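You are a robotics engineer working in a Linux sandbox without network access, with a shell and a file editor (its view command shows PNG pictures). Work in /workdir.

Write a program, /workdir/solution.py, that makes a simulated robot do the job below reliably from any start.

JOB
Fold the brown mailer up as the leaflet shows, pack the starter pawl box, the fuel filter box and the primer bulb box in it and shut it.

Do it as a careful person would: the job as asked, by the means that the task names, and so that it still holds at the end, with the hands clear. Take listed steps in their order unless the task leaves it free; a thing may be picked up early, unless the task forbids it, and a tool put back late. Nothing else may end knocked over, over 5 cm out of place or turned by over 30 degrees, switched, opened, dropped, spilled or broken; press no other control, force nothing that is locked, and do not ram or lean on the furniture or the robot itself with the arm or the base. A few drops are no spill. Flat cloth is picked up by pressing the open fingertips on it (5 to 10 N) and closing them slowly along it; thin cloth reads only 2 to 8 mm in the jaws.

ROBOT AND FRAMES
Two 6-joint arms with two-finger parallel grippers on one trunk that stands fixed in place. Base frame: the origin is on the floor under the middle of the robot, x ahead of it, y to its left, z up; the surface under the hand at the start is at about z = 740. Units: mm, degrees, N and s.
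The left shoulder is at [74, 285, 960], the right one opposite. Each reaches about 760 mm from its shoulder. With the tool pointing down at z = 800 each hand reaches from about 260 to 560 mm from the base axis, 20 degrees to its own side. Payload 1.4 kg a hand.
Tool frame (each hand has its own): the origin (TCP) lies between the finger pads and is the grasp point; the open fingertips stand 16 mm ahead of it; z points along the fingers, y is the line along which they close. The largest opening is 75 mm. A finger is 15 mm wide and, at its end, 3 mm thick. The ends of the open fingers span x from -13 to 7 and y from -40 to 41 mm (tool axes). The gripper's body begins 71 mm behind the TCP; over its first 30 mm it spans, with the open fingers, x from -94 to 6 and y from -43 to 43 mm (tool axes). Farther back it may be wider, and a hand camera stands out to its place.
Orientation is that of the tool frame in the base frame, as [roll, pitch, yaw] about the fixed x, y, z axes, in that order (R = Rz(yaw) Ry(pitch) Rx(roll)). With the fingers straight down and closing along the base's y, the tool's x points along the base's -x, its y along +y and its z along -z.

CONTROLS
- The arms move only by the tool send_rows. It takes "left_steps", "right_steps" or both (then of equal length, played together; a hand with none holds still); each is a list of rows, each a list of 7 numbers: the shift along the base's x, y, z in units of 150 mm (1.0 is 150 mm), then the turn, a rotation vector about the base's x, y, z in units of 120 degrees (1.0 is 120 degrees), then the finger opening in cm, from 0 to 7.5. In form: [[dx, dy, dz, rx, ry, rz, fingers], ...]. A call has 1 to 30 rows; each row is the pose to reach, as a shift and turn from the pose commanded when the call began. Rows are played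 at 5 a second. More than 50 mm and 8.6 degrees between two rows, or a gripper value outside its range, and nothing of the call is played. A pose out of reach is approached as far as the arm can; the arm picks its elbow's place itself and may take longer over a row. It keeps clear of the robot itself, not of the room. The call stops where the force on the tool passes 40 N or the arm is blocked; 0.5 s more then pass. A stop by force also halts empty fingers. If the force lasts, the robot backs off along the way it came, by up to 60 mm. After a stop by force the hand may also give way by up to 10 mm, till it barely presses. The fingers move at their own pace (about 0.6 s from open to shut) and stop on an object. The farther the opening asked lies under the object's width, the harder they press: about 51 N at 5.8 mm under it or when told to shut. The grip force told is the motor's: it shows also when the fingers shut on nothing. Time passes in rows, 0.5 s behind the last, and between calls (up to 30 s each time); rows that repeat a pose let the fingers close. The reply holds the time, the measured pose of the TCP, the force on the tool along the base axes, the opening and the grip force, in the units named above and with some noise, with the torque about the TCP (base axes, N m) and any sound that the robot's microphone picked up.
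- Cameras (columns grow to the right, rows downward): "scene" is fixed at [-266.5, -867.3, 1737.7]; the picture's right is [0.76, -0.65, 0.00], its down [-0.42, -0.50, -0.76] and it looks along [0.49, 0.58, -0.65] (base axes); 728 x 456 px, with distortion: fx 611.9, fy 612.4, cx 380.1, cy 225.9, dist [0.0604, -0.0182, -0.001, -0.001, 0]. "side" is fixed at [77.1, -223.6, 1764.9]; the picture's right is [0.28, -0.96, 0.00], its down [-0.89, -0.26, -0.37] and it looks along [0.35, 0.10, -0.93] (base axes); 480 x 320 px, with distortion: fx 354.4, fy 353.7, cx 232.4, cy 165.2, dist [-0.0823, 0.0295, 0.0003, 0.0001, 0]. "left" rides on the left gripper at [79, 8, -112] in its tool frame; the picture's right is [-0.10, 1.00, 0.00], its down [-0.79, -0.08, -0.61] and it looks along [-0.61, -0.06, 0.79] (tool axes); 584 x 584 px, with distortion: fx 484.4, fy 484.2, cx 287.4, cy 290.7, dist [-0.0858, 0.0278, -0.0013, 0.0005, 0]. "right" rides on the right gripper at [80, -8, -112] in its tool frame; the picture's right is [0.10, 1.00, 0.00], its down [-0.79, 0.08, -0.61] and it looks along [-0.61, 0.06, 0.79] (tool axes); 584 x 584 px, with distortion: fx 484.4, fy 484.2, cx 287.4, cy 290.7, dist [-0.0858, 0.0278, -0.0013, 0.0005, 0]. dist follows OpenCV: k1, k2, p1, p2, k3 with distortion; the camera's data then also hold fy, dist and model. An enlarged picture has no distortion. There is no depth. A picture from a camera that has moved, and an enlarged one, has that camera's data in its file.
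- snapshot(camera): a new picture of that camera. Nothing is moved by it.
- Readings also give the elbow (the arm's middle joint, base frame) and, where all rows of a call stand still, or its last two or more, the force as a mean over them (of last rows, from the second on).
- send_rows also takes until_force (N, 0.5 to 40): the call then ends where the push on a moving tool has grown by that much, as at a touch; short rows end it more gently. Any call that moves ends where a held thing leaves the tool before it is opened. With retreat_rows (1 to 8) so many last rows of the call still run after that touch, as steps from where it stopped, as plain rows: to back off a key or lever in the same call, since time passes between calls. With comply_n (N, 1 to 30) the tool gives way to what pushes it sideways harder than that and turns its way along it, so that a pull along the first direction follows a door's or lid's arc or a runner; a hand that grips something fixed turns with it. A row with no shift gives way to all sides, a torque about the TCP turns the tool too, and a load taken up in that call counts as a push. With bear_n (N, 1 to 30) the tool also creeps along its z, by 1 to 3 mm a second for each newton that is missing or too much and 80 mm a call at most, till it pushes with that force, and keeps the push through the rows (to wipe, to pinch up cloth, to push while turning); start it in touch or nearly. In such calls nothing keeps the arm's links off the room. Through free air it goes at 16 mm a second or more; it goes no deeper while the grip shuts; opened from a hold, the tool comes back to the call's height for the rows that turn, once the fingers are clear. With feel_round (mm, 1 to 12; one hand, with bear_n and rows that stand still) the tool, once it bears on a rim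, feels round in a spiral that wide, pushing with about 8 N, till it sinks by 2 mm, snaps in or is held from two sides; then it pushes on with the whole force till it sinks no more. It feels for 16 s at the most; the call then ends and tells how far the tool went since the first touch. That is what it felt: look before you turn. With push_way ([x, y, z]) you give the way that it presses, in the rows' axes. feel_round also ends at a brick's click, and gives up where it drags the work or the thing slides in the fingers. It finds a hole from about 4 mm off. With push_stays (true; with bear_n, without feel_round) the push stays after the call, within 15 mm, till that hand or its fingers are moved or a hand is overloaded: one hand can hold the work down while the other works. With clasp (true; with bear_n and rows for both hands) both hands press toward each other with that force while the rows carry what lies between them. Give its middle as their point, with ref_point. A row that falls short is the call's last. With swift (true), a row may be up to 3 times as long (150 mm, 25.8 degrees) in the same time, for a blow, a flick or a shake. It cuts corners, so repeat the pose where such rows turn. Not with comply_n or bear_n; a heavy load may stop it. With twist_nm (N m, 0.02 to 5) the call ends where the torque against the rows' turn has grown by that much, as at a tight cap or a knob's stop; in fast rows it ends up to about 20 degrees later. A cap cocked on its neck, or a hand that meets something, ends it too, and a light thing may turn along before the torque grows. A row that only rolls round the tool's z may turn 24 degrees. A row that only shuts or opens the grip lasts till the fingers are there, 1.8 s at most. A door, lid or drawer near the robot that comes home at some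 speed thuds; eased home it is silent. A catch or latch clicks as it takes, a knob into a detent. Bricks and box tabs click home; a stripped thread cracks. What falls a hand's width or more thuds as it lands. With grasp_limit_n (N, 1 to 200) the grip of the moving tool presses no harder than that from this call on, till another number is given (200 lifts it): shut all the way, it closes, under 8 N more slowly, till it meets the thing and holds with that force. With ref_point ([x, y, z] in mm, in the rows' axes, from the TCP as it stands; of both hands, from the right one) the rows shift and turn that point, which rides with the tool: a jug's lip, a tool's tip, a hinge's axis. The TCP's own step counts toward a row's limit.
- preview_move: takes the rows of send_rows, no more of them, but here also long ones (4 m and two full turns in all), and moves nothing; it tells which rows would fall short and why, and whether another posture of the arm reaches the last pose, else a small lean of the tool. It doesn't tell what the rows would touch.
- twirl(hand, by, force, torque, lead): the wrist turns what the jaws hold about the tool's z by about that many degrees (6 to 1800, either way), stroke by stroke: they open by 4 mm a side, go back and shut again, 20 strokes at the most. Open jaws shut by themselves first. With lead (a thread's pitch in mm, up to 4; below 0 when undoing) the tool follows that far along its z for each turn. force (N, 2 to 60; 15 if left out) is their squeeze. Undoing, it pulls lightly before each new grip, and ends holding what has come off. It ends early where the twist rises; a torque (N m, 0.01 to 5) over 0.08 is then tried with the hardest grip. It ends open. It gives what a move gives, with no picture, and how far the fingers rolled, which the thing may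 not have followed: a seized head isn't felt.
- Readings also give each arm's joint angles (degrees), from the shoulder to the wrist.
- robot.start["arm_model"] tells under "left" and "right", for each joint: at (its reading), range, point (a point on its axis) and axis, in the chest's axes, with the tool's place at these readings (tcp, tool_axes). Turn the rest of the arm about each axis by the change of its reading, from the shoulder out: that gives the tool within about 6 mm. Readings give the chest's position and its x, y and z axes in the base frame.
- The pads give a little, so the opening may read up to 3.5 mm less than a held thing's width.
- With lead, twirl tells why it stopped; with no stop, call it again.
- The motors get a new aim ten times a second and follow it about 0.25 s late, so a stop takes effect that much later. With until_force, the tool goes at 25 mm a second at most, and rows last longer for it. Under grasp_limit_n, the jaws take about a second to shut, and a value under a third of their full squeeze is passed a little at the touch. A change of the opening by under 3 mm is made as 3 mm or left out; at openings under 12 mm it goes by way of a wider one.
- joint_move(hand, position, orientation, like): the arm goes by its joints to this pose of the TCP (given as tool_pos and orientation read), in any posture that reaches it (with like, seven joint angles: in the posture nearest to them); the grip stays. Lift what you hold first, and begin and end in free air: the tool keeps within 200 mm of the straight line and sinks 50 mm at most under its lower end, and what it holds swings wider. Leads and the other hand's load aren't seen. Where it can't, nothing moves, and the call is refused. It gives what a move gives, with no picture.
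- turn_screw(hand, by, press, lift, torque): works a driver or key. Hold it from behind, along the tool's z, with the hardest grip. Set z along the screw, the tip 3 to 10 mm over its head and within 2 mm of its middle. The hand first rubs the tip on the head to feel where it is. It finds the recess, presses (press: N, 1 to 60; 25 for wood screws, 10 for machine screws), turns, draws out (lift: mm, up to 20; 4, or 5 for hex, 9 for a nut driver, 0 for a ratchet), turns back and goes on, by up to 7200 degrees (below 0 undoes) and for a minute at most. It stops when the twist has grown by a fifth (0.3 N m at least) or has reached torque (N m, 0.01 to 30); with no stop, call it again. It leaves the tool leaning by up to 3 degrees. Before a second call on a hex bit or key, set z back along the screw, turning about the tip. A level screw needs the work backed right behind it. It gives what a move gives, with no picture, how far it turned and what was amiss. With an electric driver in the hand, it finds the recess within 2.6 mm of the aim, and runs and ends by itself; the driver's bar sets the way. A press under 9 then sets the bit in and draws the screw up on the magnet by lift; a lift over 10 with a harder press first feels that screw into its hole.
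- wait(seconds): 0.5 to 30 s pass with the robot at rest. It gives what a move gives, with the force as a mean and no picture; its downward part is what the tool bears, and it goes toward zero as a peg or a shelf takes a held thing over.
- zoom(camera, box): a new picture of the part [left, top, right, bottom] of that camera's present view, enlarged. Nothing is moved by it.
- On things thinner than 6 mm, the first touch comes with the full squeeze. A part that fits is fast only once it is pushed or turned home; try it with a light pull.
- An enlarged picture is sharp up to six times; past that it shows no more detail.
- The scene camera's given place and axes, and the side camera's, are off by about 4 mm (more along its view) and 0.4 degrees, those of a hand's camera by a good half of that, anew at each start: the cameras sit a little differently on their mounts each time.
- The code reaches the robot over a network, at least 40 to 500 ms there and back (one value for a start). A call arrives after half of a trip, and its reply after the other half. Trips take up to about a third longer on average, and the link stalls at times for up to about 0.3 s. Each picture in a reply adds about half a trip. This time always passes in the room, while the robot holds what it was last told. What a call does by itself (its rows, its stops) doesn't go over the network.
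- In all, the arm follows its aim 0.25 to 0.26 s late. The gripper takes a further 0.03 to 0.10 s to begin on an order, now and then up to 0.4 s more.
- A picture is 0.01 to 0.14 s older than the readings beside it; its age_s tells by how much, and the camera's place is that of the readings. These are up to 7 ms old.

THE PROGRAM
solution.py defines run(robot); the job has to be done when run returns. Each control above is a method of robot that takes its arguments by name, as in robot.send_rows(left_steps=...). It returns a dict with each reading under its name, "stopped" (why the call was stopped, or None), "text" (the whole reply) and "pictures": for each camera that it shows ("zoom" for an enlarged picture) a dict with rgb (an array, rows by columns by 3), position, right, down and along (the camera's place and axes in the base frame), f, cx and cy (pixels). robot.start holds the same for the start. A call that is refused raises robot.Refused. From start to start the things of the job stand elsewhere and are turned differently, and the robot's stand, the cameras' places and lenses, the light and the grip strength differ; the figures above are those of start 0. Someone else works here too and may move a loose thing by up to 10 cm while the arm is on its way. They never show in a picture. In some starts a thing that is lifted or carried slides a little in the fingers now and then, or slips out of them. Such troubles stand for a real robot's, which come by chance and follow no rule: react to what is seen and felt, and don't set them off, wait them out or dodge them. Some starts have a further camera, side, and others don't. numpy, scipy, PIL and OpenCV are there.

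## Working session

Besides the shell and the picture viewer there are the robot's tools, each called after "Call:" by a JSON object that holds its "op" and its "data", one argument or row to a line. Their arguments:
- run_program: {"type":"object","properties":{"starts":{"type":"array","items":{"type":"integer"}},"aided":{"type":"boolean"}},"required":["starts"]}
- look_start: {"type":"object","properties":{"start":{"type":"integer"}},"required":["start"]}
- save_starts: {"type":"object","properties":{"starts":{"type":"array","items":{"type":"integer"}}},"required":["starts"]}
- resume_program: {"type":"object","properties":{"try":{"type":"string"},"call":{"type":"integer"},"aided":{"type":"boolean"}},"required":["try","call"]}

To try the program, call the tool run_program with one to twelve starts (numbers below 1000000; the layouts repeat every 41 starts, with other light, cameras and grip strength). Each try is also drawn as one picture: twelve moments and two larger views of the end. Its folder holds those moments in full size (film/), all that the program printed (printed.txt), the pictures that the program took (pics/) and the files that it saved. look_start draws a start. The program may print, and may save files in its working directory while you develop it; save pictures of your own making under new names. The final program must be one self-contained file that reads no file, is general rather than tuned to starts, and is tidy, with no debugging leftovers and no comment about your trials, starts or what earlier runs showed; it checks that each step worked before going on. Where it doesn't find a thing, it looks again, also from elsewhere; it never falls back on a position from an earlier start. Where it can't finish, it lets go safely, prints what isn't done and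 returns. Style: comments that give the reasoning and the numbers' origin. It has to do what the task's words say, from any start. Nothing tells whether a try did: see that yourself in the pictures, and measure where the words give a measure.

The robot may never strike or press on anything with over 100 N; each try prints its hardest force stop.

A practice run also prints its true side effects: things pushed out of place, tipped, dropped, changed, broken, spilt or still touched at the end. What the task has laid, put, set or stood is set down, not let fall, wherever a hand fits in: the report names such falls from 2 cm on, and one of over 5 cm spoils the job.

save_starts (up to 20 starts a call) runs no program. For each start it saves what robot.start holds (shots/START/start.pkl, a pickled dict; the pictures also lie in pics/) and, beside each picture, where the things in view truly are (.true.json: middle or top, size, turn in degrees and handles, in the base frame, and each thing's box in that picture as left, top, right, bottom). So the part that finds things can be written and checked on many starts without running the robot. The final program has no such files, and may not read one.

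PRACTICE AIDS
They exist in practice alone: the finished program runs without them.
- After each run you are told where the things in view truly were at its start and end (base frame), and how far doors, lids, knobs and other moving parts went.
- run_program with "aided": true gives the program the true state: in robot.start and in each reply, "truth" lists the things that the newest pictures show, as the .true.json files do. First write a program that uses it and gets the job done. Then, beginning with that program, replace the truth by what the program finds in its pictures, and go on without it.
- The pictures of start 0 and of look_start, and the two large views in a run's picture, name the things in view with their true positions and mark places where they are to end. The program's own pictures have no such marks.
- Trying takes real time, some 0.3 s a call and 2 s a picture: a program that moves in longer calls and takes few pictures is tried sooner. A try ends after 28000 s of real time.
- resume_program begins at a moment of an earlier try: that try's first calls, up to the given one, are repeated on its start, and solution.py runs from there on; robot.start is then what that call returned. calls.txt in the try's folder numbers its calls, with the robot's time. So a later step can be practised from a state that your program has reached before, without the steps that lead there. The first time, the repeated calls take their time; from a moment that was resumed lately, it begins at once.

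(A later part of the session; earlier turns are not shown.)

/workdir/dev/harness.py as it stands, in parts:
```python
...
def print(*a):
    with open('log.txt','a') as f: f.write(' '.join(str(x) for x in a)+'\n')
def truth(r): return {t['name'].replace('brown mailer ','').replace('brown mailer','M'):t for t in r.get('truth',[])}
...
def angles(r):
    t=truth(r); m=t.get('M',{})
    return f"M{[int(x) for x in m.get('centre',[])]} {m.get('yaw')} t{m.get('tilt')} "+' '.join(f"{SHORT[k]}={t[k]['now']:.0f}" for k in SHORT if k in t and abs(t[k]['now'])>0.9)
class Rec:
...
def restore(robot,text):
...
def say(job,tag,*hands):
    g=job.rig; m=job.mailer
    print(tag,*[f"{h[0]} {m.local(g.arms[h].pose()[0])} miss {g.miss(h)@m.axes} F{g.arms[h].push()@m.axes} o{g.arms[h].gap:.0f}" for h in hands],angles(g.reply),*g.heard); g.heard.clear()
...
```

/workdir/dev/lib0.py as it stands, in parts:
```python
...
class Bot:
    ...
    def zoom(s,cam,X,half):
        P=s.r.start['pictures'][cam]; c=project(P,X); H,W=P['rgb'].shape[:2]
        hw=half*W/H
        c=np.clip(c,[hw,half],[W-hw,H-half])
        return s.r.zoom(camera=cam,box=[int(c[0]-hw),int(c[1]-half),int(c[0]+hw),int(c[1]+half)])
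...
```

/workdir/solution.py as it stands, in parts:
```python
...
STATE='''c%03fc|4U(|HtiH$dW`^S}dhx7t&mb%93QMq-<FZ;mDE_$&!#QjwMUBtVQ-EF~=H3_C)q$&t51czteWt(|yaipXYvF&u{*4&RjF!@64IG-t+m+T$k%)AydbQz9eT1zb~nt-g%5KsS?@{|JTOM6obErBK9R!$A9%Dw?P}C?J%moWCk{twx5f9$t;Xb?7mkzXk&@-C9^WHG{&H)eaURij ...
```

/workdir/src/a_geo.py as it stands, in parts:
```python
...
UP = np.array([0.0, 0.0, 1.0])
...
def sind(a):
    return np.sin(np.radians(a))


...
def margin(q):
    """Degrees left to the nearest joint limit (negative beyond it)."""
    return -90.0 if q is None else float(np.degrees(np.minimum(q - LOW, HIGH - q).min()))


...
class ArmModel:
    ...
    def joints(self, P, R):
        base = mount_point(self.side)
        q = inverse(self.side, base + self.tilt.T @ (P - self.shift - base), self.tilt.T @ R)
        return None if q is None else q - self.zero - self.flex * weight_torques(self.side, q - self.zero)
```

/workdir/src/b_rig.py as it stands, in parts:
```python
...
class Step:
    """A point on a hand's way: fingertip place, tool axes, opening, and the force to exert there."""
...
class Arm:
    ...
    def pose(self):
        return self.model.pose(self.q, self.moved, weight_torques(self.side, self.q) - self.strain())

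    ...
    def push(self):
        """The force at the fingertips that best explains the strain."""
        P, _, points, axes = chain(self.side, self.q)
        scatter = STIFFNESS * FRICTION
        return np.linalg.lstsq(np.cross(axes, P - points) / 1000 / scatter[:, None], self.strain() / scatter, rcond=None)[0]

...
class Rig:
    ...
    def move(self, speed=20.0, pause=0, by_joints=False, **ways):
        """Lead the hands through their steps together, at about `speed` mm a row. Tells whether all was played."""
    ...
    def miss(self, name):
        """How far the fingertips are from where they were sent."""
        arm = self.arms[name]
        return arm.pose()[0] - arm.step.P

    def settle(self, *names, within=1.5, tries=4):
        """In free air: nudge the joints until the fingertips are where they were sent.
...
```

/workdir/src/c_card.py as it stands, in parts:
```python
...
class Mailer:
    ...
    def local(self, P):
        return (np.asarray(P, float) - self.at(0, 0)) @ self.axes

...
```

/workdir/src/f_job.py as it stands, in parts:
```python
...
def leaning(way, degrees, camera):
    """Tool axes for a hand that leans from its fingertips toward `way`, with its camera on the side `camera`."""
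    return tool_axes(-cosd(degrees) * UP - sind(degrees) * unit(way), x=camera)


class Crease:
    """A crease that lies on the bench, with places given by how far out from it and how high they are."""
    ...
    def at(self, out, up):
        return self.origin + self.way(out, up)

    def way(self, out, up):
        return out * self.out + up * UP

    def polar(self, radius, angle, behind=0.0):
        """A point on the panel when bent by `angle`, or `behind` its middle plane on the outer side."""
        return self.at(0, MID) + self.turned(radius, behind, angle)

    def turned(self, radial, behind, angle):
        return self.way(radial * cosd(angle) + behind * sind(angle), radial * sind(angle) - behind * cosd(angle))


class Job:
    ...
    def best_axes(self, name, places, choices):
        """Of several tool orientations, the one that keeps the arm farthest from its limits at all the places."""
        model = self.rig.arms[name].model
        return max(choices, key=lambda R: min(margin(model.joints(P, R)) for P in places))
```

```bash
cd /workdir && cat src/c_card.py src/d_cam.py src/f_job.py
```

```text
# ---------------------------------------------------------------- the mailer's shape

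# Mailer frame: origin under the middle of the floor panel, u to the right, v to the back, z up. Outlines and creases
# were measured in pictures of the flat blank. Each entry: parent, a point of the crease, the way the panel extends
# from it, and its outline.
THICK = 3.0
MID = THICK / 2


def mirrored(half):
    return half + [(-u, v) for u, v in half[::-1] if u]


def panel_table():
    table = {
        "floor": (None, (0, 0), (0, 0), [(98.3, -56.6), (98.3, 56.6), (-98.3, 56.6), (-98.3, -56.6)]),
        "front": ("floor", (0, -56.5), (0, -1), mirrored([(0, -108.5), (5.3, -110), (9.2, -113.8), (10.7, -119.2), (95.1, -119.2), (95.1, -56.6)])),
        "back": ("floor", (0, 56.5), (0, 1), mirrored([(95.1, 56.6), (95.1, 119.6)])),
        "lid": ("back", (0, 119.6), (0, 1), mirrored([(87.6, 119.6), (87.6, 229.2)])),
        "tuck": ("lid", (0, 229.2), (0, 1), mirrored([(82.5, 229.2), (82.5, 264.2), (81.2, 272.2), (76.3, 279.4), (68.8, 284.1), (61.3, 285.5)])),
    }
    for s, tag in ((1, "R"), (-1, "L")):
        def add(name, parent, crease, outline):
            points = [(s * u, v) for u, v in outline]
            table[name + tag] = (parent, (s * crease, 0), (s, 0), points if s > 0 else points[::-1])

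        ear = [(95.1, 59.8), (143.3, 59.8), (146.8, 63.6), (146.8, 101.2), (122.2, 115.2), (95.1, 117.5)]
        inner = [(168.2, -53.4), (228.7, -50.7), (228.7, -40.5), (231.4, -38.6), (231.4, -20.4), (228.7, -18.6)]
        add("outer", "floor", 98.3, [(98.3, -56.8), (103.3, -57.7), (161.2, -57.7), (161.2, 57.7), (103.3, 57.7), (98.3, 56.8)])
        add("top", "outer" + tag, 161.2, [(161.2, -53.7), (168.2, -53.4), (168.2, 53.4), (161.2, 53.7)])
        add("inner", "top" + tag, 168.2, inner + [(u, -v) for u, v in inner[::-1]])
        add("backear", "back", 94.9, ear)
        add("frontear", "front", 94.9, [(u, -v) for u, v in ear[::-1]])
        add("wing", "lid", 87.0, [(87.6, 122.2), (95.3, 123.3), (105.3, 127.7), (114.5, 134.2), (123.1, 142.8), (132, 154.4),
                                  (140.8, 168.7), (140.8, 203.2), (87.6, 222.2)])
    return table


PANELS = panel_table()


class Mailer:
    """Where the mailer lies and how far each crease is bent."""

    def __init__(self, x, y, yaw, angles=None):
        self.x, self.y, self.yaw = x, y, yaw
        self.angles = dict.fromkeys(PANELS, 0.0) | (angles or {})
        self.axes = turn(UP, yaw)

    def at(self, u, v, z=0.0):
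        return np.array([self.x, self.y, BENCH]) + self.axes @ [u, v, z]

    def way(self, u, v, z=0.0):
        return self.axes @ [u, v, z]

    def local(self, P):
        return (np.asarray(P, float) - self.at(0, 0)) @ self.axes

    def frames(self):
        """For each panel the turn and shift that take its flat (u, v, z) to the room."""
        out = {}
        for name, (parent, crease, outward, _) in PANELS.items():
            if parent is None:
                out[name] = self.axes, self.at(0, 0)
                continue
            R, t = out[parent]
            bend = turn([outward[1], -outward[0], 0], self.angles[name])
            pivot = np.array([*crease, MID])
            out[name] = R @ bend, t + R @ (pivot - bend @ pivot)
        return out


# ---------------------------------------------------------------- cameras

class View:
    """One picture with its camera."""

    def __init__(self, picture):
        self.rgb = picture["rgb"]
        self.K = np.array([[picture["f"], 0, picture["cx"]], [0, picture.get("fy", picture["f"]), picture["cy"]], [0, 0, 1.0]])
        self.dist = np.array(picture.get("dist", [0] * 5), float)
        U, _, Vt = np.linalg.svd(np.array([picture["right"], picture["down"], picture["along"]], float).T)
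        self.C, self.R = np.array(picture["position"], float), U @ Vt
        self.smooth = cv2.GaussianBlur(self.rgb.astype(np.float32), (0, 0), 0.8)
        self.hidden = np.zeros(self.rgb.shape[:2], bool)

    def project(self, X):
        c = (np.asarray(X, float) - self.C) @ self.R
        depth = np.maximum(c[..., 2], 1.0)
        x, y = c[..., 0] / depth, c[..., 1] / depth
        k1, k2, p1, p2, k3 = self.dist
        r2 = np.minimum(x * x + y * y, 1.5)
        gain = 1 + r2 * (k1 + r2 * (k2 + r2 * k3))
        x, y = x * gain + 2 * p1 * x * y + p2 * (r2 + 2 * x * x), y * gain + p1 * (r2 + 2 * y * y) + 2 * p2 * x * y
        return np.stack([self.K[0, 0] * x + self.K[0, 2], self.K[1, 1] * y + self.K[1, 2]], -1)

    def rays(self, pixels):
        """Viewing directions in the camera's own axes."""
        flat = cv2.undistortPointsIter(np.asarray(pixels, float).reshape(-1, 1, 2), self.K, self.dist, None, None, (3, 20, 1e-6))
        return np.c_[flat.reshape(-1, 2), np.ones(len(flat))]

    def hide_own_fingers(self, P, R, opening):
        mask = np.zeros(self.hidden.shape, np.uint8)
        for s in (-1, 1):
            corners = [(x, s * (opening / 2 + y), z) for x, thick, z in ((6, 3, 0), (-4, 3, 0), (7, 28, -72), (-60, 20, -72)) for y in (0, thick)]
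            cv2.fillConvexPoly(mask, cv2.convexHull(self.project(P + np.array(corners) @ R.T).astype(np.int32)), 1)
        mask[int(.76 * len(mask)):] = 1  # the fingers' rail
        self.hidden |= cv2.dilate(mask, np.ones((17, 17), np.uint8)) > 0


def card_outline(view):
    """Sub-pixel points on the border of the brown card, with their outward normals."""
    f = view.smooth
    warmth = f[..., 0] - f[..., 2]
    chroma = warmth / (f.sum(2) + 30)
    likely = (chroma > 0.12) & (f[..., 0] > 70) & ~view.hidden
    if likely.sum() < 200:
        return np.zeros((0, 2)), np.zeros((0, 2))
    level = np.median(warmth[likely])
    card = ((chroma > 0.6 * np.median(chroma[likely])) & (warmth > 0.4 * level)).astype(np.uint8)
    loops = [c[:, 0] for c in cv2.findContours(card, cv2.RETR_LIST, cv2.CHAIN_APPROX_NONE)[0] if len(c) > 15]
    if not loops:
        return np.zeros((0, 2)), np.zeros((0, 2))
    x, y = np.vstack(loops).T
    soft = cv2.GaussianBlur(warmth, (0, 0), 1.0)
    slope = np.c_[cv2.Sobel(soft, cv2.CV_32F, 1, 0)[y, x], cv2.Sobel(soft, cv2.CV_32F, 0, 1)[y, x]] / 8
    steep = np.linalg.norm(slope, axis=1)
    height, width = warmth.shape
    keep = (steep > level * 0.06) & (x > 4) & (y > 4) & (x < width - 5) & (y < height - 5) & ~view.hidden[y, x]
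    pixels, normals = np.c_[x, y][keep].astype(np.float32), -slope[keep] / steep[keep, None]
    if not keep.any():
        return pixels, normals
    offsets = np.arange(-3, 3.01, 0.5, dtype=np.float32)
    probe = pixels[:, None] + offsets[None, :, None] * normals[:, None]
    fall = np.maximum(-np.diff(cv2.remap(f[..., 0], probe[..., 0], probe[..., 1], cv2.INTER_LINEAR)), 0) ** 3 + 1e-6
    return pixels + ((fall @ (offsets[:-1] + .25)) / fall.sum(1))[:, None] * normals, normals


def flat_border():
    """Points and outward normals all round the flat blank and its four slots."""
    shapes = [np.array(p[3], np.float32) for p in PANELS.values()]
    slots = [np.array([(88.9, 17.9), (88.9, 41.4), (93.5, 41.4), (93.5, 17.9)], np.float32)[::su * sv] * np.float32([su, sv])
             for su in (1, -1) for sv in (1, -1)]
    points, normals = [], []
    for k, loop in enumerate(shapes + slots):
        for a, b in zip(loop, np.roll(loop, -1, 0)):
            count = max(1, int(np.linalg.norm(b - a) * 2))
            normal = unit([b[1] - a[1], a[0] - b[0]])
            for p in a + (np.arange(count)[:, None] + .5) / count * (b - a):
                beyond = tuple(map(float, p + 0.7 * normal))
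                if k >= len(shapes) or all(cv2.pointPolygonTest(s, beyond, False) < 0 for s in shapes):
                    points.append(p)
                    normals.append(normal)
    return np.array(points), np.array(normals)


BORDER, BORDER_NORMALS = flat_border()
BORDER_TREE = cKDTree(np.hstack([BORDER, 6 * BORDER_NORMALS]))
AHEAD = np.array([0, 0, 150.0])  # a camera's place is expressed at this point before it, where the fingers work


def camera_over_blank(view, mailer, spread=(15, 5)):
    """Pose of the camera in the flat blank's frame, from the blank's outline; None if it does not fit."""
    pixels, normals = card_outline(view)
    if len(pixels) < 100:
        return None
    rays, beside = view.rays(pixels), view.rays(pixels + np.c_[-normals[:, 1], normals[:, 0]])
    C0, R0 = mailer.local(view.C), mailer.axes.T @ view.R
    prior = np.diag(np.repeat([spread[0], np.radians(spread[1])], 3) ** -2.0)

    def pose(x):
        R = Rotation.from_rotvec(x[3:]).as_matrix() @ R0
        return C0 + (R0 - R) @ AHEAD + x[:3], R

    def on_card(x, r):
        C, R = pose(x)
        d = r @ R.T
        depth = (THICK - C[2]) / np.minimum(d[:, 2], -1e-3)
        return C[:2] + depth[:, None] * d[:, :2], depth

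    x = np.zeros(6)
    typical = np.median(on_card(x, rays)[1])
    grain = max(1.0, typical / view.K[0, 0] / .6)
    for scale in (25, 15, 10, 6, 4, 2, 1, .6, .5, .5):
        scale = max(scale, grain / 2)
        a, depth = on_card(x, rays)
        along = on_card(x, beside)[0] - a
        outward = np.c_[-along[:, 1], along[:, 0]] / np.linalg.norm(along, axis=1)[:, None]
        i = BORDER_TREE.query(np.hstack([a, 6 * outward]))[1]
        ok = (depth < 3 * typical) & ((outward * BORDER_NORMALS[i]).sum(1) > .7) & (np.linalg.norm(a - BORDER[i], axis=1) < 3 * scale + 1)
        if ok.sum() < 60:
            return None
        i, near = i[ok], min(typical, 200 * grain) / depth[ok]

        def gaps(x):
            return ((on_card(x, rays[ok])[0] - BORDER[i]) * BORDER_NORMALS[i]).sum(1) * near

        e = gaps(x)
        weight = 1 / np.hypot(scale, e) / 3
        J = np.stack([(gaps(x + 1e-5 * d) - e) / 1e-5 for d in np.eye(6)], 1) * weight[:, None]
        information = J.T @ J + prior
        x = x - np.linalg.solve(information, J.T @ (e * weight) + prior @ x)
    close = abs(e) < grain
    if close.sum() < 200 or np.sqrt(np.mean(np.minimum(abs(e) / grain, 1) ** 2)) > .42:
        return None
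    return (*pose(x), np.linalg.inv(information))


def fingertip_rays(view, P, R, opening):
    """Viewing directions of the two open fingers' points, dark against the card; None where they don't stand out."""
    brightness = view.smooth.max(2)
    found = []
    for s in (-1, 1):
        x0, y0 = (view.project(P + R @ [5, s * (opening / 2 + 1.6), 0]) - [30, 28]).astype(int)
        window = brightness[y0:y0 + 70, x0:x0 + 60]
        light, dark = np.median(window[:12]), np.percentile(window[45:], 10)
        if light < 1.7 * dark or window[:12].min() < 0.75 * light:
            return None
        _, labels, stats, _ = cv2.connectedComponentsWithStats((window < (light + dark) / 2).astype(np.uint8))
        finger = labels == 1 + stats[1:, 4].argmax()
        top = np.flatnonzero(finger.sum(1) >= 3)[0]
        if top > 55:
            return None
        found.append([x0 + np.flatnonzero(finger[top + 2]).mean(), y0 + top])
    return view.rays(found)


class Sample:
    """One calibration picture: the arm's readings and what its camera saw."""

    def __init__(self, arm, view, fit, tips):
        P, R = chain(arm.side, arm.q)[:2]
        self.name, self.q, self.way, self.torques = arm.name, arm.q, arm.moved, weight_torques(arm.side, arm.q)
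        self.mount = R.T @ (view.C - P), R.T @ view.R
        self.C, self.R, covariance = fit
        # what the model cannot explain: about 0.7 mm and 0.2 degrees
        self.whiten = np.linalg.inv(np.linalg.cholesky(covariance + np.diag(np.repeat([.7, np.radians(.2)], 3) ** 2)))
        self.tips, self.opening = tips, arm.gap


def camera_pose(model, q, way, mount, torques=None):
    P, R = model.pose(q, way, torques)
    return P + R @ (mount[0] + model.camera_shift), R @ model.camera_turn @ mount[1]


def calibrate(arms, samples, mailer, spread=(6, 6, .6)):
    """Fit both arms' models and the blank's place to the samples. Gives the blank and each sample's misfit."""
    n = len(ArmModel.MEAN)

    def unpack(x):
        models = {name: ArmModel(arms[name].side, ArmModel.MEAN + ArmModel.SPREAD * x[k * n:k * n + n]) for k, name in enumerate(HANDS)}
        return models, Mailer(*(np.array([mailer.x, mailer.y, mailer.yaw]) + x[-3:] * spread))

    def misfits(x):
        models, blank = unpack(x)
        out = []
        for s in samples:
            model = models[s.name]
            C, R = camera_pose(model, s.q, s.way, s.mount, s.torques)
            R = blank.axes.T @ R
            pose = s.whiten @ np.r_[blank.local(C) - s.C + (R - s.R) @ AHEAD, rotvec(R @ s.R.T)]
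            tips = np.zeros(4)
            if s.tips is not None:
                points = np.array([[5.7, side * (s.opening / 2 + 1.6), 0] for side in (-1, 1)])
                seen = (points - s.mount[0] - model.camera_shift) @ model.camera_turn @ s.mount[1]
                tips = (seen[:, :2] - seen[:, 2:] * s.tips[:, :2]).ravel() / .8
            out.append(np.r_[pose, tips])
        return np.array(out)

    start = np.r_[np.concatenate([(arms[name].model.numbers - ArmModel.MEAN) / ArmModel.SPREAD for name in HANDS]), 0, 0, 0]
    x = least_squares(lambda x: np.r_[misfits(x).ravel(), x], start, loss="soft_l1", f_scale=2, ftol=1e-3).x
    models, blank = unpack(x)
    for name in HANDS:
        arms[name].model = models[name]
    return blank, np.linalg.norm(misfits(x)[:, :6], axis=1)


# ---------------------------------------------------------------- the job

def leaning(way, degrees, camera):
    """Tool axes for a hand that leans from its fingertips toward `way`, with its camera on the side `camera`."""
    return tool_axes(-cosd(degrees) * UP - sind(degrees) * unit(way), x=camera)


class Crease:
    """A crease that lies on the bench, with places given by how far out from it and how high they are."""

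    def __init__(self, mailer, panel, aside=0.0):
        _, point, outward, _ = PANELS[panel]
        self.out = mailer.way(*outward)
        self.along = cross(UP, self.out)
        self.origin = mailer.at(*point) + aside * self.along

    def at(self, out, up):
        return self.origin + self.way(out, up)

    def way(self, out, up):
        return out * self.out + up * UP

    def polar(self, radius, angle, behind=0.0):
        """A point on the panel when bent by `angle`, or `behind` its middle plane on the outer side."""
        return self.at(0, MID) + self.turned(radius, behind, angle)

    def turned(self, radial, behind, angle):
        return self.way(radial * cosd(angle) + behind * sind(angle), radial * sind(angle) - behind * cosd(angle))


class Job:
    def __init__(self, robot):
        self.rig = Rig(robot)
        self.mailer = None
        self.samples = []

    def rest(self, name):
        side = self.rig.arms[name].side
        return Step([250, 430 * side, BENCH + 200], leaning([-1, 0, 0], 10, [-1, -.3 * side, 0]), OPEN)

    def park(self, *names):
        self.rig.move(**{name: self.rest(name) for name in names}, by_joints=True, speed=40)

    def hand_view(self, name):
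        arm = self.rig.arms[name]
        view = View(self.rig.robot.snapshot(camera=name)["pictures"][name])
        view.hide_own_fingers(*arm.read_pose, arm.gap)
        return view

    def survey_poses(self, name, count):
        """Hand poses that look at the flat blank and differ as much as can be in their joint angles."""
        arm, m = self.rig.arms[name], self.mailer
        random = np.random.default_rng(0)
        found = []
        for _ in range(4000):
            P = m.at(random.uniform(-200, 200), random.uniform(-150, 230), random.uniform(55, 150))
            heading = np.radians(random.uniform(-120, 120) - 30 * arm.side)
            R = tool_axes([random.uniform(-.2, 1), -arm.side * random.uniform(-.3, 1.3), -1], x=[-np.cos(heading), -np.sin(heading), 0])
            camera, sight = P + R @ [80, 0, -128], R @ [-.61, 0, .79]
            body = P + np.array([[-94, 43, -87], [-94, -43, -87], [105, 0, -128], [-44, 0, -200]]) @ R.T
            if sight[2] > -.7 or body[:, 0].min() < 200 or body[:, 2].min() < BENCH + 80 or np.linalg.norm((body - m.at(0, 0))[:, :2], axis=1).max() > 300:
                continue
            seen = ((np.c_[BORDER, np.zeros(len(BORDER))][::20] - m.local(camera)) @ m.axes.T) @ np.stack([R @ [-.79, 0, -.61], R[:, 1], sight], 1)
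            seen = seen[:, :2] / seen[:, 2:]
            seen = seen[(seen[:, 0] > -.55) & (seen[:, 0] < -.08) & (abs(seen[:, 1]) < .55)]
            q = arm.model.joints(P, R)
            if len(seen) >= 22 and seen.std(0).min() > .09 and margin(q) > 5 and (P[1] - m.y) * arm.side > -80:
                found.append((q, Step(P, R, OPEN)))
            if len(found) == 80:
                break
        joints = np.array([q for q, _ in found]) / np.radians([20, 20, 25, 30, 25, 70])
        chosen = [int(np.linalg.norm(joints - joints.mean(0), axis=1).argmin())]
        while len(chosen) < min(count, len(found)):
            chosen.append(int(np.linalg.norm(joints[:, None] - joints[chosen], axis=2).min(1).argmax()))
        return [found[i][1] for i in sorted(chosen, key=lambda i: joints[i, 5])]

    def survey(self, spread=(6, 6, .6)):
        """Look at the flat blank from many hand poses and learn from it where the hands truly are."""
        for name in HANDS:
            arm = self.rig.arms[name]
            for step in self.survey_poses(name, 8):
                self.rig.move(**{name: step}, by_joints=True, speed=35, pause=1)
                view = self.hand_view(name)
                fit = camera_over_blank(view, self.mailer)
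                if fit is not None:
                    self.samples.append(Sample(arm, view, fit, fingertip_rays(view, *arm.read_pose, arm.gap)))
            self.park(name)
        self.mailer, misfit = calibrate(self.rig.arms, self.samples, self.mailer, spread)
        print("survey", [s.name[0] for s in self.samples], misfit)

    def best_axes(self, name, places, choices):
        """Of several tool orientations, the one that keeps the arm farthest from its limits at all the places."""
        model = self.rig.arms[name].model
        return max(choices, key=lambda R: min(margin(model.joints(P, R)) for P in places))
```

```bash
cd /workdir && cat dev/harness.py dev/mk.sh dev/show.sh dev/mont.py dev/load.py; echo ------; cat /tmp/e.py
```

```text
# ======== development harness
import pickle, base64, zlib, time
np.set_printoptions(precision=1, suppress=True, linewidth=200)
def print(*a):
    with open('log.txt','a') as f: f.write(' '.join(str(x) for x in a)+'\n')
def truth(r): return {t['name'].replace('brown mailer ','').replace('brown mailer','M'):t for t in r.get('truth',[])}
SHORT={'front wall':'F','back wall':'B','lid':'L','tuck flap':'T','right outer wall':'RO','right wall top':'RT','right inner wall':'RI','left outer wall':'LO','left wall top':'LT','left inner wall':'LI','right front ear':'RFe','right back ear':'RBe','left front ear':'LFe','left back ear':'LBe','right lid wing':'Rw','left lid wing':'Lw'}
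def angles(r):
    t=truth(r); m=t.get('M',{})
    return f"M{[int(x) for x in m.get('centre',[])]} {m.get('yaw')} t{m.get('tilt')} "+' '.join(f"{SHORT[k]}={t[k]['now']:.0f}" for k in SHORT if k in t and abs(t[k]['now'])>0.9)
class Rec:
    def __init__(s,robot): s._r=robot; s.start=robot.start; s.Refused=robot.Refused; s.log=[('start',{},robot.start)]
    def __getattr__(s,n):
        if n.startswith('__'): raise AttributeError(n)
        def f(**k):
            r=getattr(s._r,n)(**k); s.log.append((n,k,r)); return r
        return f
    def save(s): pickle.dump(s.log,open('rec.pkl','wb'))
def true_mailer(r):
    t=truth(r); m=t['M']; M=Mailer(*m['centre'][:2],m['yaw'])
    for k,n in NAMES.items():
        if k in t: M.angles[n]=t[k]['now']
    return M
NAMES={'front wall':'front','back wall':'back','lid':'lid','tuck flap':'tuck','right outer wall':'outerR','right wall top':'topR','right inner wall':'innerR','left outer wall':'outerL','left wall top':'topL','left inner wall':'innerL','right front ear':'frontearR','right back ear':'backearR','left front ear':'frontearL','left back ear':'backearL','right lid wing':'wingR','left lid wing':'wingL'}
def dump(job,tag):
    r=job.rig.robot; job.rig.robot=None; rep=job.rig.reply; job.rig.reply=None
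    def flat(o):
        if isinstance(o,(Rig,Arm,ArmModel,Step,Mailer,Sample,Job)): return {'__c':type(o).__name__,**{k:flat(v) for k,v in o.__dict__.items()}}
        if isinstance(o,dict): return {k:flat(v) for k,v in o.items()}
        if isinstance(o,list): return [flat(v) for v in o]
        return o
    open(f'state_{tag}.txt','w').write(base64.b85encode(zlib.compress(pickle.dumps(flat(job)))).decode())
    job.rig.robot=r; job.rig.reply=rep; print('CHECKPOINT',tag,'clock',rep['clock'],'calls',len(r.log)-1)
def restore(robot,text):
    def un(o):
        if isinstance(o,dict) and '__c' in o:
            x=object.__new__(globals()[o['__c']]); x.__dict__.update({k:un(v) for k,v in o.items() if k!='__c'}); return x
        if isinstance(o,dict): return {k:un(v) for k,v in o.items()}
        if isinstance(o,list): return [un(v) for v in o]
        return o
    job=un(pickle.loads(zlib.decompress(base64.b85decode(text)))); fresh=Job(robot)
    for k,v in fresh.__dict__.items(): job.__dict__.setdefault(k,v)
    for k,v in fresh.rig.__dict__.items(): job.rig.__dict__.setdefault(k,v)
    job.rig.robot=robot; job.rig.reply=robot.start; return job
def say(job,tag,*hands):
    g=job.rig; m=job.mailer
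    print(tag,*[f"{h[0]} {m.local(g.arms[h].pose()[0])} miss {g.miss(h)@m.axes} F{g.arms[h].push()@m.axes} o{g.arms[h].gap:.0f}" for h in hands],angles(g.reply),*g.heard); g.heard.clear()
def peek(job,X,half=70,cam='scene'):
    v=View(PICS[cam]); c=v.project(X); H,W=v.rgb.shape[:2]; hw=half*W/H; c=np.clip(c,[hw,half],[W-hw,H-half])
    return job.rig.robot.zoom(camera=cam,box=[int(c[0]-hw),int(c[1]-half),int(c[0]+hw),int(c[1]+half)])
#!/bin/bash
# mk.sh [run-prefix tag]
cd /workdir; cat src/*.py dev/harness.py /tmp/e.py > solution.py
if [ -n "$1" ]; then d=$(ls -d runs/$1* | head -1); echo "STATE='''$(cat $d/state_$2.txt)'''" >> solution.py; grep "CHECKPOINT $2 " $d/log.txt; tail -1 $d/calls.txt; fi
python3 -m py_compile solution.py
#!/bin/bash
d=$(ls -dt /workdir/runs/* | head -1); echo $d; date; cat $d/log.txt 2>/dev/null || find $d -name log.txt -exec cat {} \;
tail -5 $d/printed.txt
import sys,glob,cv2,numpy as np,os
# usage: mont.py run cols width [pattern|indices]
run=sys.argv[1]
if run=='last': run=sorted(glob.glob('/workdir/runs/*'),key=os.path.getmtime)[-1]
else: run=sorted(glob.glob(f'/workdir/runs/{run}*'))[0]
cols=int(sys.argv[2]); W=int(sys.argv[3])
fs=sorted(glob.glob(run+'/pics/*.png'))
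fs=[f for f in fs if not os.path.basename(f).startswith('000')]
for a in sys.argv[4:]:
    if a=='film': fs=sorted(glob.glob(run+'/film/*.png'))
    elif ':' in a: fs=fs[slice(*[int(x) if x else None for x in a.split(':')])]
    elif a[0].isdigit(): fs=[fs[int(x)] for x in a.split(',') if x]
    else: fs=[f for f in fs if any(x in os.path.basename(f) for x in a.split(','))]
ims=[]
for f in fs:
    im=cv2.imread(f); im=cv2.resize(im,(W,int(im.shape[0]*W/im.shape[1])),interpolation=cv2.INTER_AREA)
    cv2.putText(im,os.path.basename(f)[:-4],(3,14),0,0.5,(0,255,255),1); ims.append(im)
rows=[]
for i in range(0,len(ims),cols):
    r=ims[i:i+cols]; H=max(x.shape[0] for x in r)
    r=[np.pad(x,((0,H-x.shape[0]),(0,0),(0,0))) for x in r]+[np.zeros((H,W,3),np.uint8)]*(cols-len(r))
    rows.append(np.hstack(r))
cv2.imwrite('/tmp/m.png',np.vstack(rows)); print(run,len(ims))
import glob,os,builtins
for _f in sorted(glob.glob('/workdir/src/*.py'))+['/workdir/dev/harness.py']: exec(compile(open(_f).read(),_f,'exec'))
print=builtins.print
------
def run(robot):
    robot=Rec(robot); j=restore(robot,STATE); g=j.rig; m=j.mailer
    robot.snapshot(camera='side')
    c=Crease(m,'front',aside=22); H,W='right','left'
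    cams=[c.along,-c.along]
    Rh=j.best_axes(H,[c.at(-30,3)],[leaning(-c.out,50,a) for a in cams])
    g.move(**{H:Step(c.at(-88,50),Rh,0)},by_joints=True,speed=35)
    g.move(**{H:Step(c.at(-88,15))}); g.settle(H)
    g.move(**{H:[Step(c.at(-88,5)),Step(c.at(-88,5),push=-25*UP)]},speed=12,pause=1); say(j,'hold',H)
    cam=max(cams,key=lambda a:min(margin(g.arms[W].model.joints(P,leaning(c.out,t,a))) for P,t in ((c.at(63,0),8),(c.at(-40,8),45))))
    L=lambda t: leaning(c.out,t,cam); f=np.sign(L(0)[:,1]@c.out); F=12
    g.move(**{W:Step(c.at(73,50),L(8),22,finger=f)},by_joints=True,speed=35)
    g.move(**{W:Step(c.at(73,10),finger=f)}); g.settle(W)
    g.move(**{W:[Step(c.at(73,0),push=-4*UP,finger=f),Step(c.at(63,0),push=c.way(-F,-4),finger=f)],H:[Step(push=-25*UP),Step(push=c.way(F/2,-25))]},speed=8,pause=1); say(j,f'edge',W,H)
    for th,r,t,F in ((6,63,8,(-12,1)),(12,63,8,(-12,1)),(20,63,12,(-11,2)),(30,62,20,(-9,2)),(45,58,30,(-6,3)),(60,52,35,(-3,4)),(75,50,40,(0,5)),(90,48,45,(0,6))):
        g.move(**{W:Step(c.polar(r,th,1),L(t),push=c.turned(F[0],-F[1],th),finger=f)},speed=10); say(j,f'th{th}',W)
        if th in (30,90): robot.snapshot(camera=W); robot.snapshot(camera='side')
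    top=90
    for top in (90,120,150,175):
        g.move(**{W:[Step(c.polar(48,th,2),L(45),push=c.turned(0,-7,th),finger=f) for th in range(70,top+1,15)]+[Step(c.polar(48,top,2),push=c.turned(0,-8,top),finger=f)]},speed=10); say(j,f'top{top}',W)
        if top==175: robot.snapshot(camera=W); robot.snapshot(camera='side')
        g.move(**{W:[Step(c.polar(50,th,4),finger=f) for th in range(top,39,-15)]},speed=15); say(j,f'   back',W)
    robot.snapshot(camera=W)
```

```bash
cd /workdir && dev/show.sh; ls runs; ls pics start0/pics
```

```text
/workdir/runs/020_start2
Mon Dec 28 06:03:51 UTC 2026
hold r [29.3 31.1  5.7] miss [ 7.3 -0.4  0.7] F[ -0.6  -0.8 -25.9] o0 M[376, -56, 741] 164.0 t0 
edge l [  25.1 -107.2    1.8] miss [3.1 1.4 0.3] F[ 0.3 11.4 -4.5] o23 r [26.6 29.8  7. ] miss [ 4.6 -1.7  2. ] F[ -1.   -7.  -25.7] o0 M[376, -56, 741] 164.0 t0 
th6 l [  24.2 -107.5    2.1] miss [ 2.2  0.9 -6.5] F[ 0.6 10.9  1.5] o23 M[376, -56, 741] 164.0 t0 
th12 l [  24.7 -107.3    6.5] miss [ 2.7  0.1 -8.7] F[ 0.5 11.   0.6] o23 M[376, -56, 741] 164.0 t0 F=4
th20 l [  24.4 -106.2   13.5] miss [  2.4  -0.9 -10.8] F[0.2 9.6 2.4] o23 M[376, -56, 741] 164.0 t0 F=10
th30 l [ 30.  -71.1  34.3] miss [ 8.  29.3 -1.1] F[-0.6  0.9  1.8] o22 M[376, -56, 741] 164.0 t0 
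th45 l [ 27.1 -65.3  49.2] miss [ 5.1 23.4  1.8] F[-0.  -0.1  0.2] o22 M[376, -56, 741] 164.0 t0 
th60 l [ 27.4 -54.2  54.7] miss [ 5.4 20.2  2.4] F[0.  0.  0.1] o22 M[376, -56, 741] 164.0 t0 
th75 l [ 26.9 -38.8  68. ] miss [ 4.9 23.2 11.4] F[-0.1  0.1 -0. ] o22 M[376, -56, 741] 164.0 t0 
th90 l [ 25.4 -30.1  70.3] miss [ 3.4 19.7 13. ] F[-0.2  0.4  0. ] o22 M[376, -56, 741] 164.0 t0 
top90 l [ 27.6 -24.   73.7] miss [ 5.6 26.8 16.5] F[-0.  0.  0.] o22 M[376, -56, 741] 164.0 t0 
   back l [ 20.5 -86.9  43.4] miss [-1.5  0.   1.6] F[ 0.  0. -0.] o22 M[376, -56, 741] 164.0 t0 
top120 l [ 27.8 -10.7  47.9] miss [ 5.8 15.7 -4. ] F[-0.  0. -0.] o22 M[376, -56, 741] 164.0 t0 
   back l [ 23.7 -87.   41.4] miss [ 1.7 -0.1 -0.4] F[-0.  -0.1  0.1] o22 M[376, -56, 741] 164.0 t0 
top150 l [ 28.2 -11.1  11.6] miss [  6.2  -3.  -23.4] F[ 0.1  0.3 -0.2] o22 M[376, -56, 741] 164.0 t0 
   back l [ 23.2 -87.2  41.6] miss [ 1.2 -0.3 -0.2] F[ 0.1 -0.   0. ] o22 M[376, -56, 741] 164.0 t0 
top175 l [ 27.5 -10.5  11.3] miss [ 5.5 -9.4 -4.2] F[-1.4  2.6 -5.8] o22 M[376, -56, 741] 164.0 t0 
   back l [ 23.8 -89.7  35.5] miss [ 1.8 -0.2 -2.9] F[-0. -0.  0.] o22 M[376, -56, 741] 164.0 t0 
002_start0
003_start2
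004_start12
005_start19
006_start19
007_start19
008_start19
009_start19
010_start19
011_start19
012_start14
012_start19
013_start14
013_start16
013_start19
014_start2
015_start2
016_start2
017_start2
018_start2
019_start2
020_start2
pics:

start0/pics:
000_left.json
000_left.png
000_right.json
000_right.png
000_scene.json
000_scene.png
000_side.json
000_side.png
```

View /workdir/start0/pics/000_side.png

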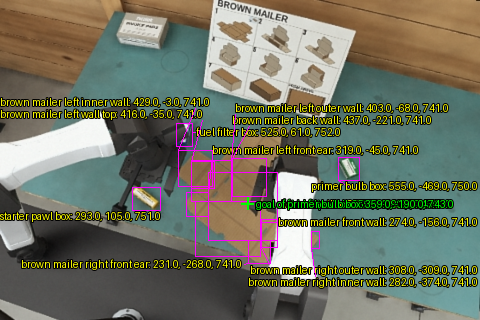

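View /workdir/start0/pics/000_scene.png

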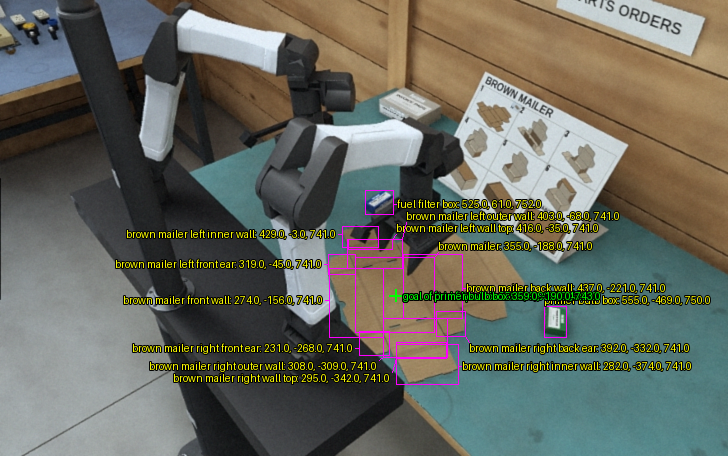

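```bash
cd /workdir && cat > /tmp/e.py <<'EOF'
def run(robot):
    robot=Rec(robot); j=restore(robot,STATE); g=j.rig; m=j.mailer
    robot.snapshot(camera='side')
    c=Crease(m,'front',aside=28); H,W='right','left'
    cams=[c.along,-c.along]
    Rh=j.best_axes(H,[c.at(-30,3)],[leaning(-c.out,50,a) for a in cams])
    g.move(**{H:Step(c.at(-88,50),Rh,0)},by_joints=True,speed=35)
    g.move(**{H:Step(c.at(-88,15))}); g.settle(H)
    g.move(**{H:[Step(c.at(-88,5)),Step(c.at(-88,5),push=-25*UP)]},speed=12,pause=1); say(j,'hold',H)
    cam=max(cams,key=lambda a:min(margin(g.arms[W].model.joints(P,leaning(c.out,t,a))) for P,t in ((c.at(63,0),8),(c.at(-40,8),45))))
    L=lambda t: leaning(c.out,t,cam); f=np.sign(L(0)[:,1]@c.out); F=20
    g.move(**{W:Step(c.at(73,50),L(10),25,finger=f)},by_joints=True,speed=35)
    g.move(**{W:Step(c.at(73,10),finger=f)}); g.settle(W)
    g.move(**{W:[Step(c.at(73,0),push=-4*UP,finger=f),Step(c.at(63,0),push=c.way(-F,-4),finger=f)],H:[Step(push=-25*UP),Step(push=c.way(F/2,-25))]},speed=8,pause=1); say(j,f'edge',W,H)
    g.move(**{W:[Step(c.polar(63,th,1),L(10),push=c.turned(-F,-t,th),finger=f) for th,t in ((5,2),(15,4),(25,4),(35,4))]},speed=8); say(j,'up',W,H)
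    robot.snapshot(camera=W); robot.snapshot(camera='side')
    g.move(**{W:Step(c.polar(63,35,1),finger=f),H:Step(push=-25*UP)},speed=20); say(j,'slack',W,H)
    g.move(**{W:[Step(c.at(80,30),finger=f),Step(c.at(80,20),L(45),0)]},speed=20); say(j,'off',W,H)
    g.move(**{W:[Step(c.at(78,2),push=-3*UP),Step(c.at(55,2),push=c.way(-2,-3))]},speed=10); say(j,'under',W,H)
    last=20
    for top in (60,90,120,150,175):
        g.move(**{W:[Step(c.polar(50,th,4),L(45),push=c.turned(0,-6,th)) for th in range(last,top,15)]+[Step(c.polar(50,top,4),push=c.turned(0,-7,top))]},speed=12); say(j,f'top{top}',W)
        if top in (90,175): robot.snapshot(camera=W); robot.snapshot(camera='side')
        last=int(top*.4)
        g.move(**{W:[Step(c.polar(50,th,6)) for th in list(range(top,last,-15))+[last]]},speed=15); say(j,f'   back',W)
    robot.snapshot(camera=W)
EOF
dev/mk.sh 016 cal
```

```text
CHECKPOINT cal clock 90.5 calls 39
39 91.0 s snapshot
```

Call:
{"op": "resume_program", "data": {
  "try": "016_start2",
  "call": 38,
  "aided": true
}}

```text
start 2: the program ran to its end; ended at 152 s after 30 calls; force stops 0; side effects: order is still touched; picture: runs/021_start2/film.png
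truly, at the start (base frame, mm): brown mailer middle [376.0, -56.0, 741.0], turned 164.0 degrees; starter pawl box middle [261.0, 216.0, 751.0], turned 105.0 degrees; brown mailer inside top [375.0, -60.0, 743.0], turned 164.0 degrees; fuel filter box middle [390.0, 234.0, 752.0], turned -103.0 degrees; primer bulb box middle [212.0, -384.0, 750.0], turned -133.0 degrees; brown mailer right front ear middle [285.0, 60.0, 741.0], turned to -0.0 degrees (shut 90.0, open 0.0); brown mailer back wall middle [352.0, -141.0, 741.0], turned to -0.0 degrees (shut 90.0, open 0.0); brown mailer lid middle [328.0, -224.0, 741.0], turned to -0.0 degrees (shut 90.0, open 0.0); brown mailer right back ear middle [237.0, -106.0, 741.0], turned to 0.0 degrees (shut 90.0, open 0.0); brown mailer right lid wing middle [222.0, -194.0, 741.0], turned to 0.0 degrees (shut 90.0, open 0.0); brown mailer front wall middle [400.0, 28.0, 741.0], turned to 0.0 degrees (shut 90.0, open 0.0); brown mailer right outer wall middle [251.0, -20.0, 741.0], turned to -0.0 degrees (shut 90.0, open 0.0); brown mailer tuck flap middle [305.0, -303.0, 741.0], turned to -0.0 degrees (shut 90.0, open 0.0); brown mailer right wall top middle [217.0, -11.0, 741.0], turned to 0.0 degrees (shut 90.0, open 0.0); brown mailer right inner wall middle [185.0, -1.0, 741.0], turned to 0.0 degrees (shut 90.0, open 0.0); brown mailer left lid wing middle [434.0, -255.0, 741.0], turned to 0.0 degrees (shut 90.0, open 0.0)
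truly, at the end (base frame, mm): brown mailer middle [374.0, -64.0, 741.0], turned 165.0 degrees; starter pawl box middle [261.0, 216.0, 751.0], turned 105.0 degrees; brown mailer inside top [373.0, -68.0, 743.0], turned 165.0 degrees; fuel filter box middle [390.0, 234.0, 752.0], turned -103.0 degrees; primer bulb box middle [212.0, -384.0, 750.0], turned -133.0 degrees; brown mailer back wall middle [351.0, -149.0, 742.0], turned to 0.0 degrees (shut 90.0, open 0.0); brown mailer front wall middle [397.0, 21.0, 742.0], turned to 0.0 degrees (shut 90.0, open 0.0); brown mailer right back ear middle [235.0, -116.0, 742.0], turned to 0.1 degrees (shut 90.0, open 0.0); brown mailer right front ear middle [281.0, 51.0, 742.0], turned to 0.0 degrees (shut 90.0, open 0.0); brown mailer right outer wall middle [248.0, -30.0, 742.0], turned to 0.1 degrees (shut 90.0, open 0.0); brown mailer lid middle [328.0, -232.0, 742.0], turned to -0.0 degrees (shut 90.0, open 0.0); brown mailer right wall top middle [215.0, -21.0, 742.0], turned to -0.0 degrees (shut 90.0, open 0.0); brown mailer left back ear middle [467.0, -179.0, 742.0], turned to 0.1 degrees (shut 90.0, open 0.0); brown mailer right lid wing middle [222.0, -204.0, 742.0], turned to 0.0 degrees (shut 90.0, open 0.0); brown mailer left front ear middle [512.0, -11.0, 742.0], turned to 0.0 degrees (shut 90.0, open 0.0); brown mailer left outer wall middle [499.0, -98.0, 742.0], turned to 0.2 degrees (shut 90.0, open 0.0)
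truly, parts that move: brown mailer right front ear turns from 90 (shut) to 0 (open) degrees: -0 at the start, -0 to -0 on the way, 0 at the end; brown mailer back wall turns from 90 (shut) to 0 (open) degrees: -0 at the start, -0 to -0 on the way, 0 at the end; brown mailer lid turns from 90 (shut) to 0 (open) degrees: -0 at the start, -0 to -0 on the way, -0 at the end; brown mailer right back ear turns from 90 (shut) to 0 (open) degrees: 0 at the start, 0 to 0.1 on the way, 0.1 at the end; brown mailer right lid wing turns from 90 (shut) to 0 (open) degrees: 0 at the start, 0 to 0 on the way, 0 at the end; brown mailer front wall turns from 90 (shut) to 0 (open) degrees: 0 at the start, 0 to 0 on the way, 0 at the end; brown mailer right outer wall turns from 90 (shut) to 0 (open) degrees: -0 at the start, -0 to 0.1 on the way, 0.1 at the end; brown mailer tuck flap turns from 90 (shut) to 0 (open) degrees: -0 at the start, -0 to -0 on the way, -0 at the end
```

```bash
cd /workdir && dev/show.sh
```

```text
/workdir/runs/021_start2
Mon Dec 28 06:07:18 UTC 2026
hold r [34.  32.2  5.5] miss [6.  0.7 0.5] F[ -0.6  -0.8 -25.8] o0 M[376, -56, 741] 164.0 t0 
edge l [  28.7 -106.3    1.6] miss [ 0.7  0.9 -0.5] F[ 0.6 19.3 -2.6] o27 r [32.3 30.5  6.3] miss [ 4.3 -1.   1.3] F[ -1.2  -8.9 -24.4] o0 M[376, -56, 741] 164.0 t0 
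up l [34.9 -0.5 45.9] miss [ 6.9 95.9  6.9] F[-0.1 -0.2  0.4] o26 r [30.9 29.2  6.6] miss [ 2.9 -2.3  1.6] F[ -1.1  -8.4 -24.2] o0 M[374, -64, 741] 165.0 t0 
slack l [ 28.9 -89.9  37.9] miss [ 0.9  6.5 -1.1] F[ 0.  -0.2  0.6] o26 r [33.5 28.9  7. ] miss [ 5.5 -2.6  2. ] F[ -0.5  -0.7 -26.3] o0 M[374, -64, 741] 165.0 t0 
off l [  30.7 -136.4   20. ] miss [ 2.7  0.1 -0. ] F[-0.1 -0.1  0.1] o0 r [33.6 28.8  7. ] miss [ 5.6 -2.7  2. ] F[ -0.5  -0.7 -26.3] o0 M[374, -64, 741] 165.0 t0 
under l [  25.1 -117.3    1.3] miss [-2.9 -5.8 -0.7] F[ 0.4  3.4 -3. ] o0 r [33.5 28.9  7. ] miss [ 5.5 -2.6  2. ] F[ -0.5  -0.7 -26.3] o0 M[374, -64, 741] 165.0 t0 
top60 l [ 33.1 -59.2  65.8] miss [ 5.1 25.7 23. ] F[-0.  -0.   0.1] o0 M[374, -64, 741] 165.0 t0 
   back l [  27.5 -104.2   18.1] miss [-0.5  0.4  1.8] F[-0.  0. -0.] o0 M[374, -64, 741] 165.0 t0 
top90 l [ 33.2 -37.8  63.3] miss [ 5.2 22.7 11.8] F[-0.  0.  0.] o0 M[374, -64, 741] 165.0 t0 
   back l [  27.  -100.    26.7] miss [-1.   0.5  0.7] F[0. 0. 0.] o0 M[374, -64, 741] 165.0 t0 
top120 l [ 36.  -22.5  41.4] miss [ 8.  12.4 -5.4] F[-0.  0.  0.] o0 M[374, -64, 741] 165.0 t0 
   back l [ 27.3 -93.7  37.1] miss [-0.7  0.7  2.5] F[-0.  -0.2  0.1] o0 M[374, -64, 741] 165.0 t0 
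top150 l [ 35.4 -17.6   9.9] miss [  7.4  -2.4 -20.1] F[ 0.   0.1 -0.3] o0 M[374, -64, 741] 165.0 t0 
   back l [ 29.  -86.6  41.3] miss [ 1.   0.1 -0.5] F[-0.  -0.1  0.1] o0 M[374, -64, 741] 165.0 t0 
top175 l [ 34.3 -17.1   3.2] miss [  6.3 -10.   -6.6] F[-1.3  2.4 -4.7] o0 M[374, -64, 741] 165.0 t0 
   back l [ 30.5 -79.3  44.1] miss [ 2.5 -0.  -2.4] F[ 0.  -0.1  0.1] o0 M[374, -64, 741] 165.0 t0 
```

```bash
cd /workdir && sed -i "s/{t\[k\]\['now'\]:.0f}/{t[k]['now']:.1f}/; s/abs(t\[k\]\['now'\])>0.9/abs(t[k]['now'])>0.4/" dev/harness.py && cat > /tmp/e.py <<'EOF'
def run(robot):
    robot=Rec(robot); j=restore(robot,STATE); g=j.rig; m=j.mailer
    robot.snapshot(camera='side')
    c=Crease(m,'front',aside=28); H,W='right','left'
    cams=[c.along,-c.along]
    Rh=j.best_axes(H,[c.at(-30,3)],[leaning(-c.out,50,a) for a in cams])
    g.move(**{H:Step(c.at(-98,50),Rh,0)},by_joints=True,speed=35)
    g.move(**{H:Step(c.at(-98,15))}); g.settle(H)
    g.move(**{H:[Step(c.at(-98,5)),Step(c.at(-98,5),push=-25*UP)]},speed=12,pause=1); say(j,'hold',H)
    cam=max(cams,key=lambda a:min(margin(g.arms[W].model.joints(P,leaning(c.out,t,a))) for P,t in ((c.at(63,0),8),(c.at(-40,8),45))))
    L=lambda t: leaning(c.out,t,cam); f=np.sign(L(0)[:,1]@c.out)
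    def tell(tag):
        a=g.arms[W]; P,R=a.pose(); tip=P+f*a.gap/2*R[:,1]; th=truth(g.reply)['front wall']['now']
        print(tag,f"t{g.reply['clock']:.1f} tip",np.round(m.local(tip),2).tolist(),f"lean {np.degrees(np.arcsin(-R[:,2]@c.out)):.1f} edge {63*sind(th):.2f} slip {m.local(tip)[2]-63*sind(th):.2f}",'F',a.push()@m.axes,angles(g.reply))
    for F,lean in ((8,5),(13,5)):
        g.move(**{W:Step(c.at(73,50),L(lean),70,finger=f)},by_joints=True,speed=35)
        g.move(**{W:Step(c.at(73,10),finger=f)}); g.settle(W)
        g.move(**{W:[Step(c.at(73,0),push=-4*UP,finger=f)]},speed=8,pause=1); tell('down')
        g.move(**{W:[Step(c.at(63,0),push=c.way(-F,-4),finger=f)]},speed=8,pause=1); tell('edge')
        if F==8: robot.zoom(camera=W,box=[130,130,460,460])
        for k in range(1,14):
            g.move(**{W:Step(c.polar(63,k*1.5,1),push=c.turned(-F,-k*.45,k*1.5),finger=f)},speed=30); tell(f'k{k}')
            if k==5: robot.zoom(camera=W,box=[130,130,460,460])
            if g.miss(W)@c.out<-15: break
        g.move(**{W:Step(c.at(73,50),finger=f)}); tell('off')
EOF
dev/mk.sh 016 cal
```

```text
CHECKPOINT cal clock 90.5 calls 39
39 91.0 s snapshot
```

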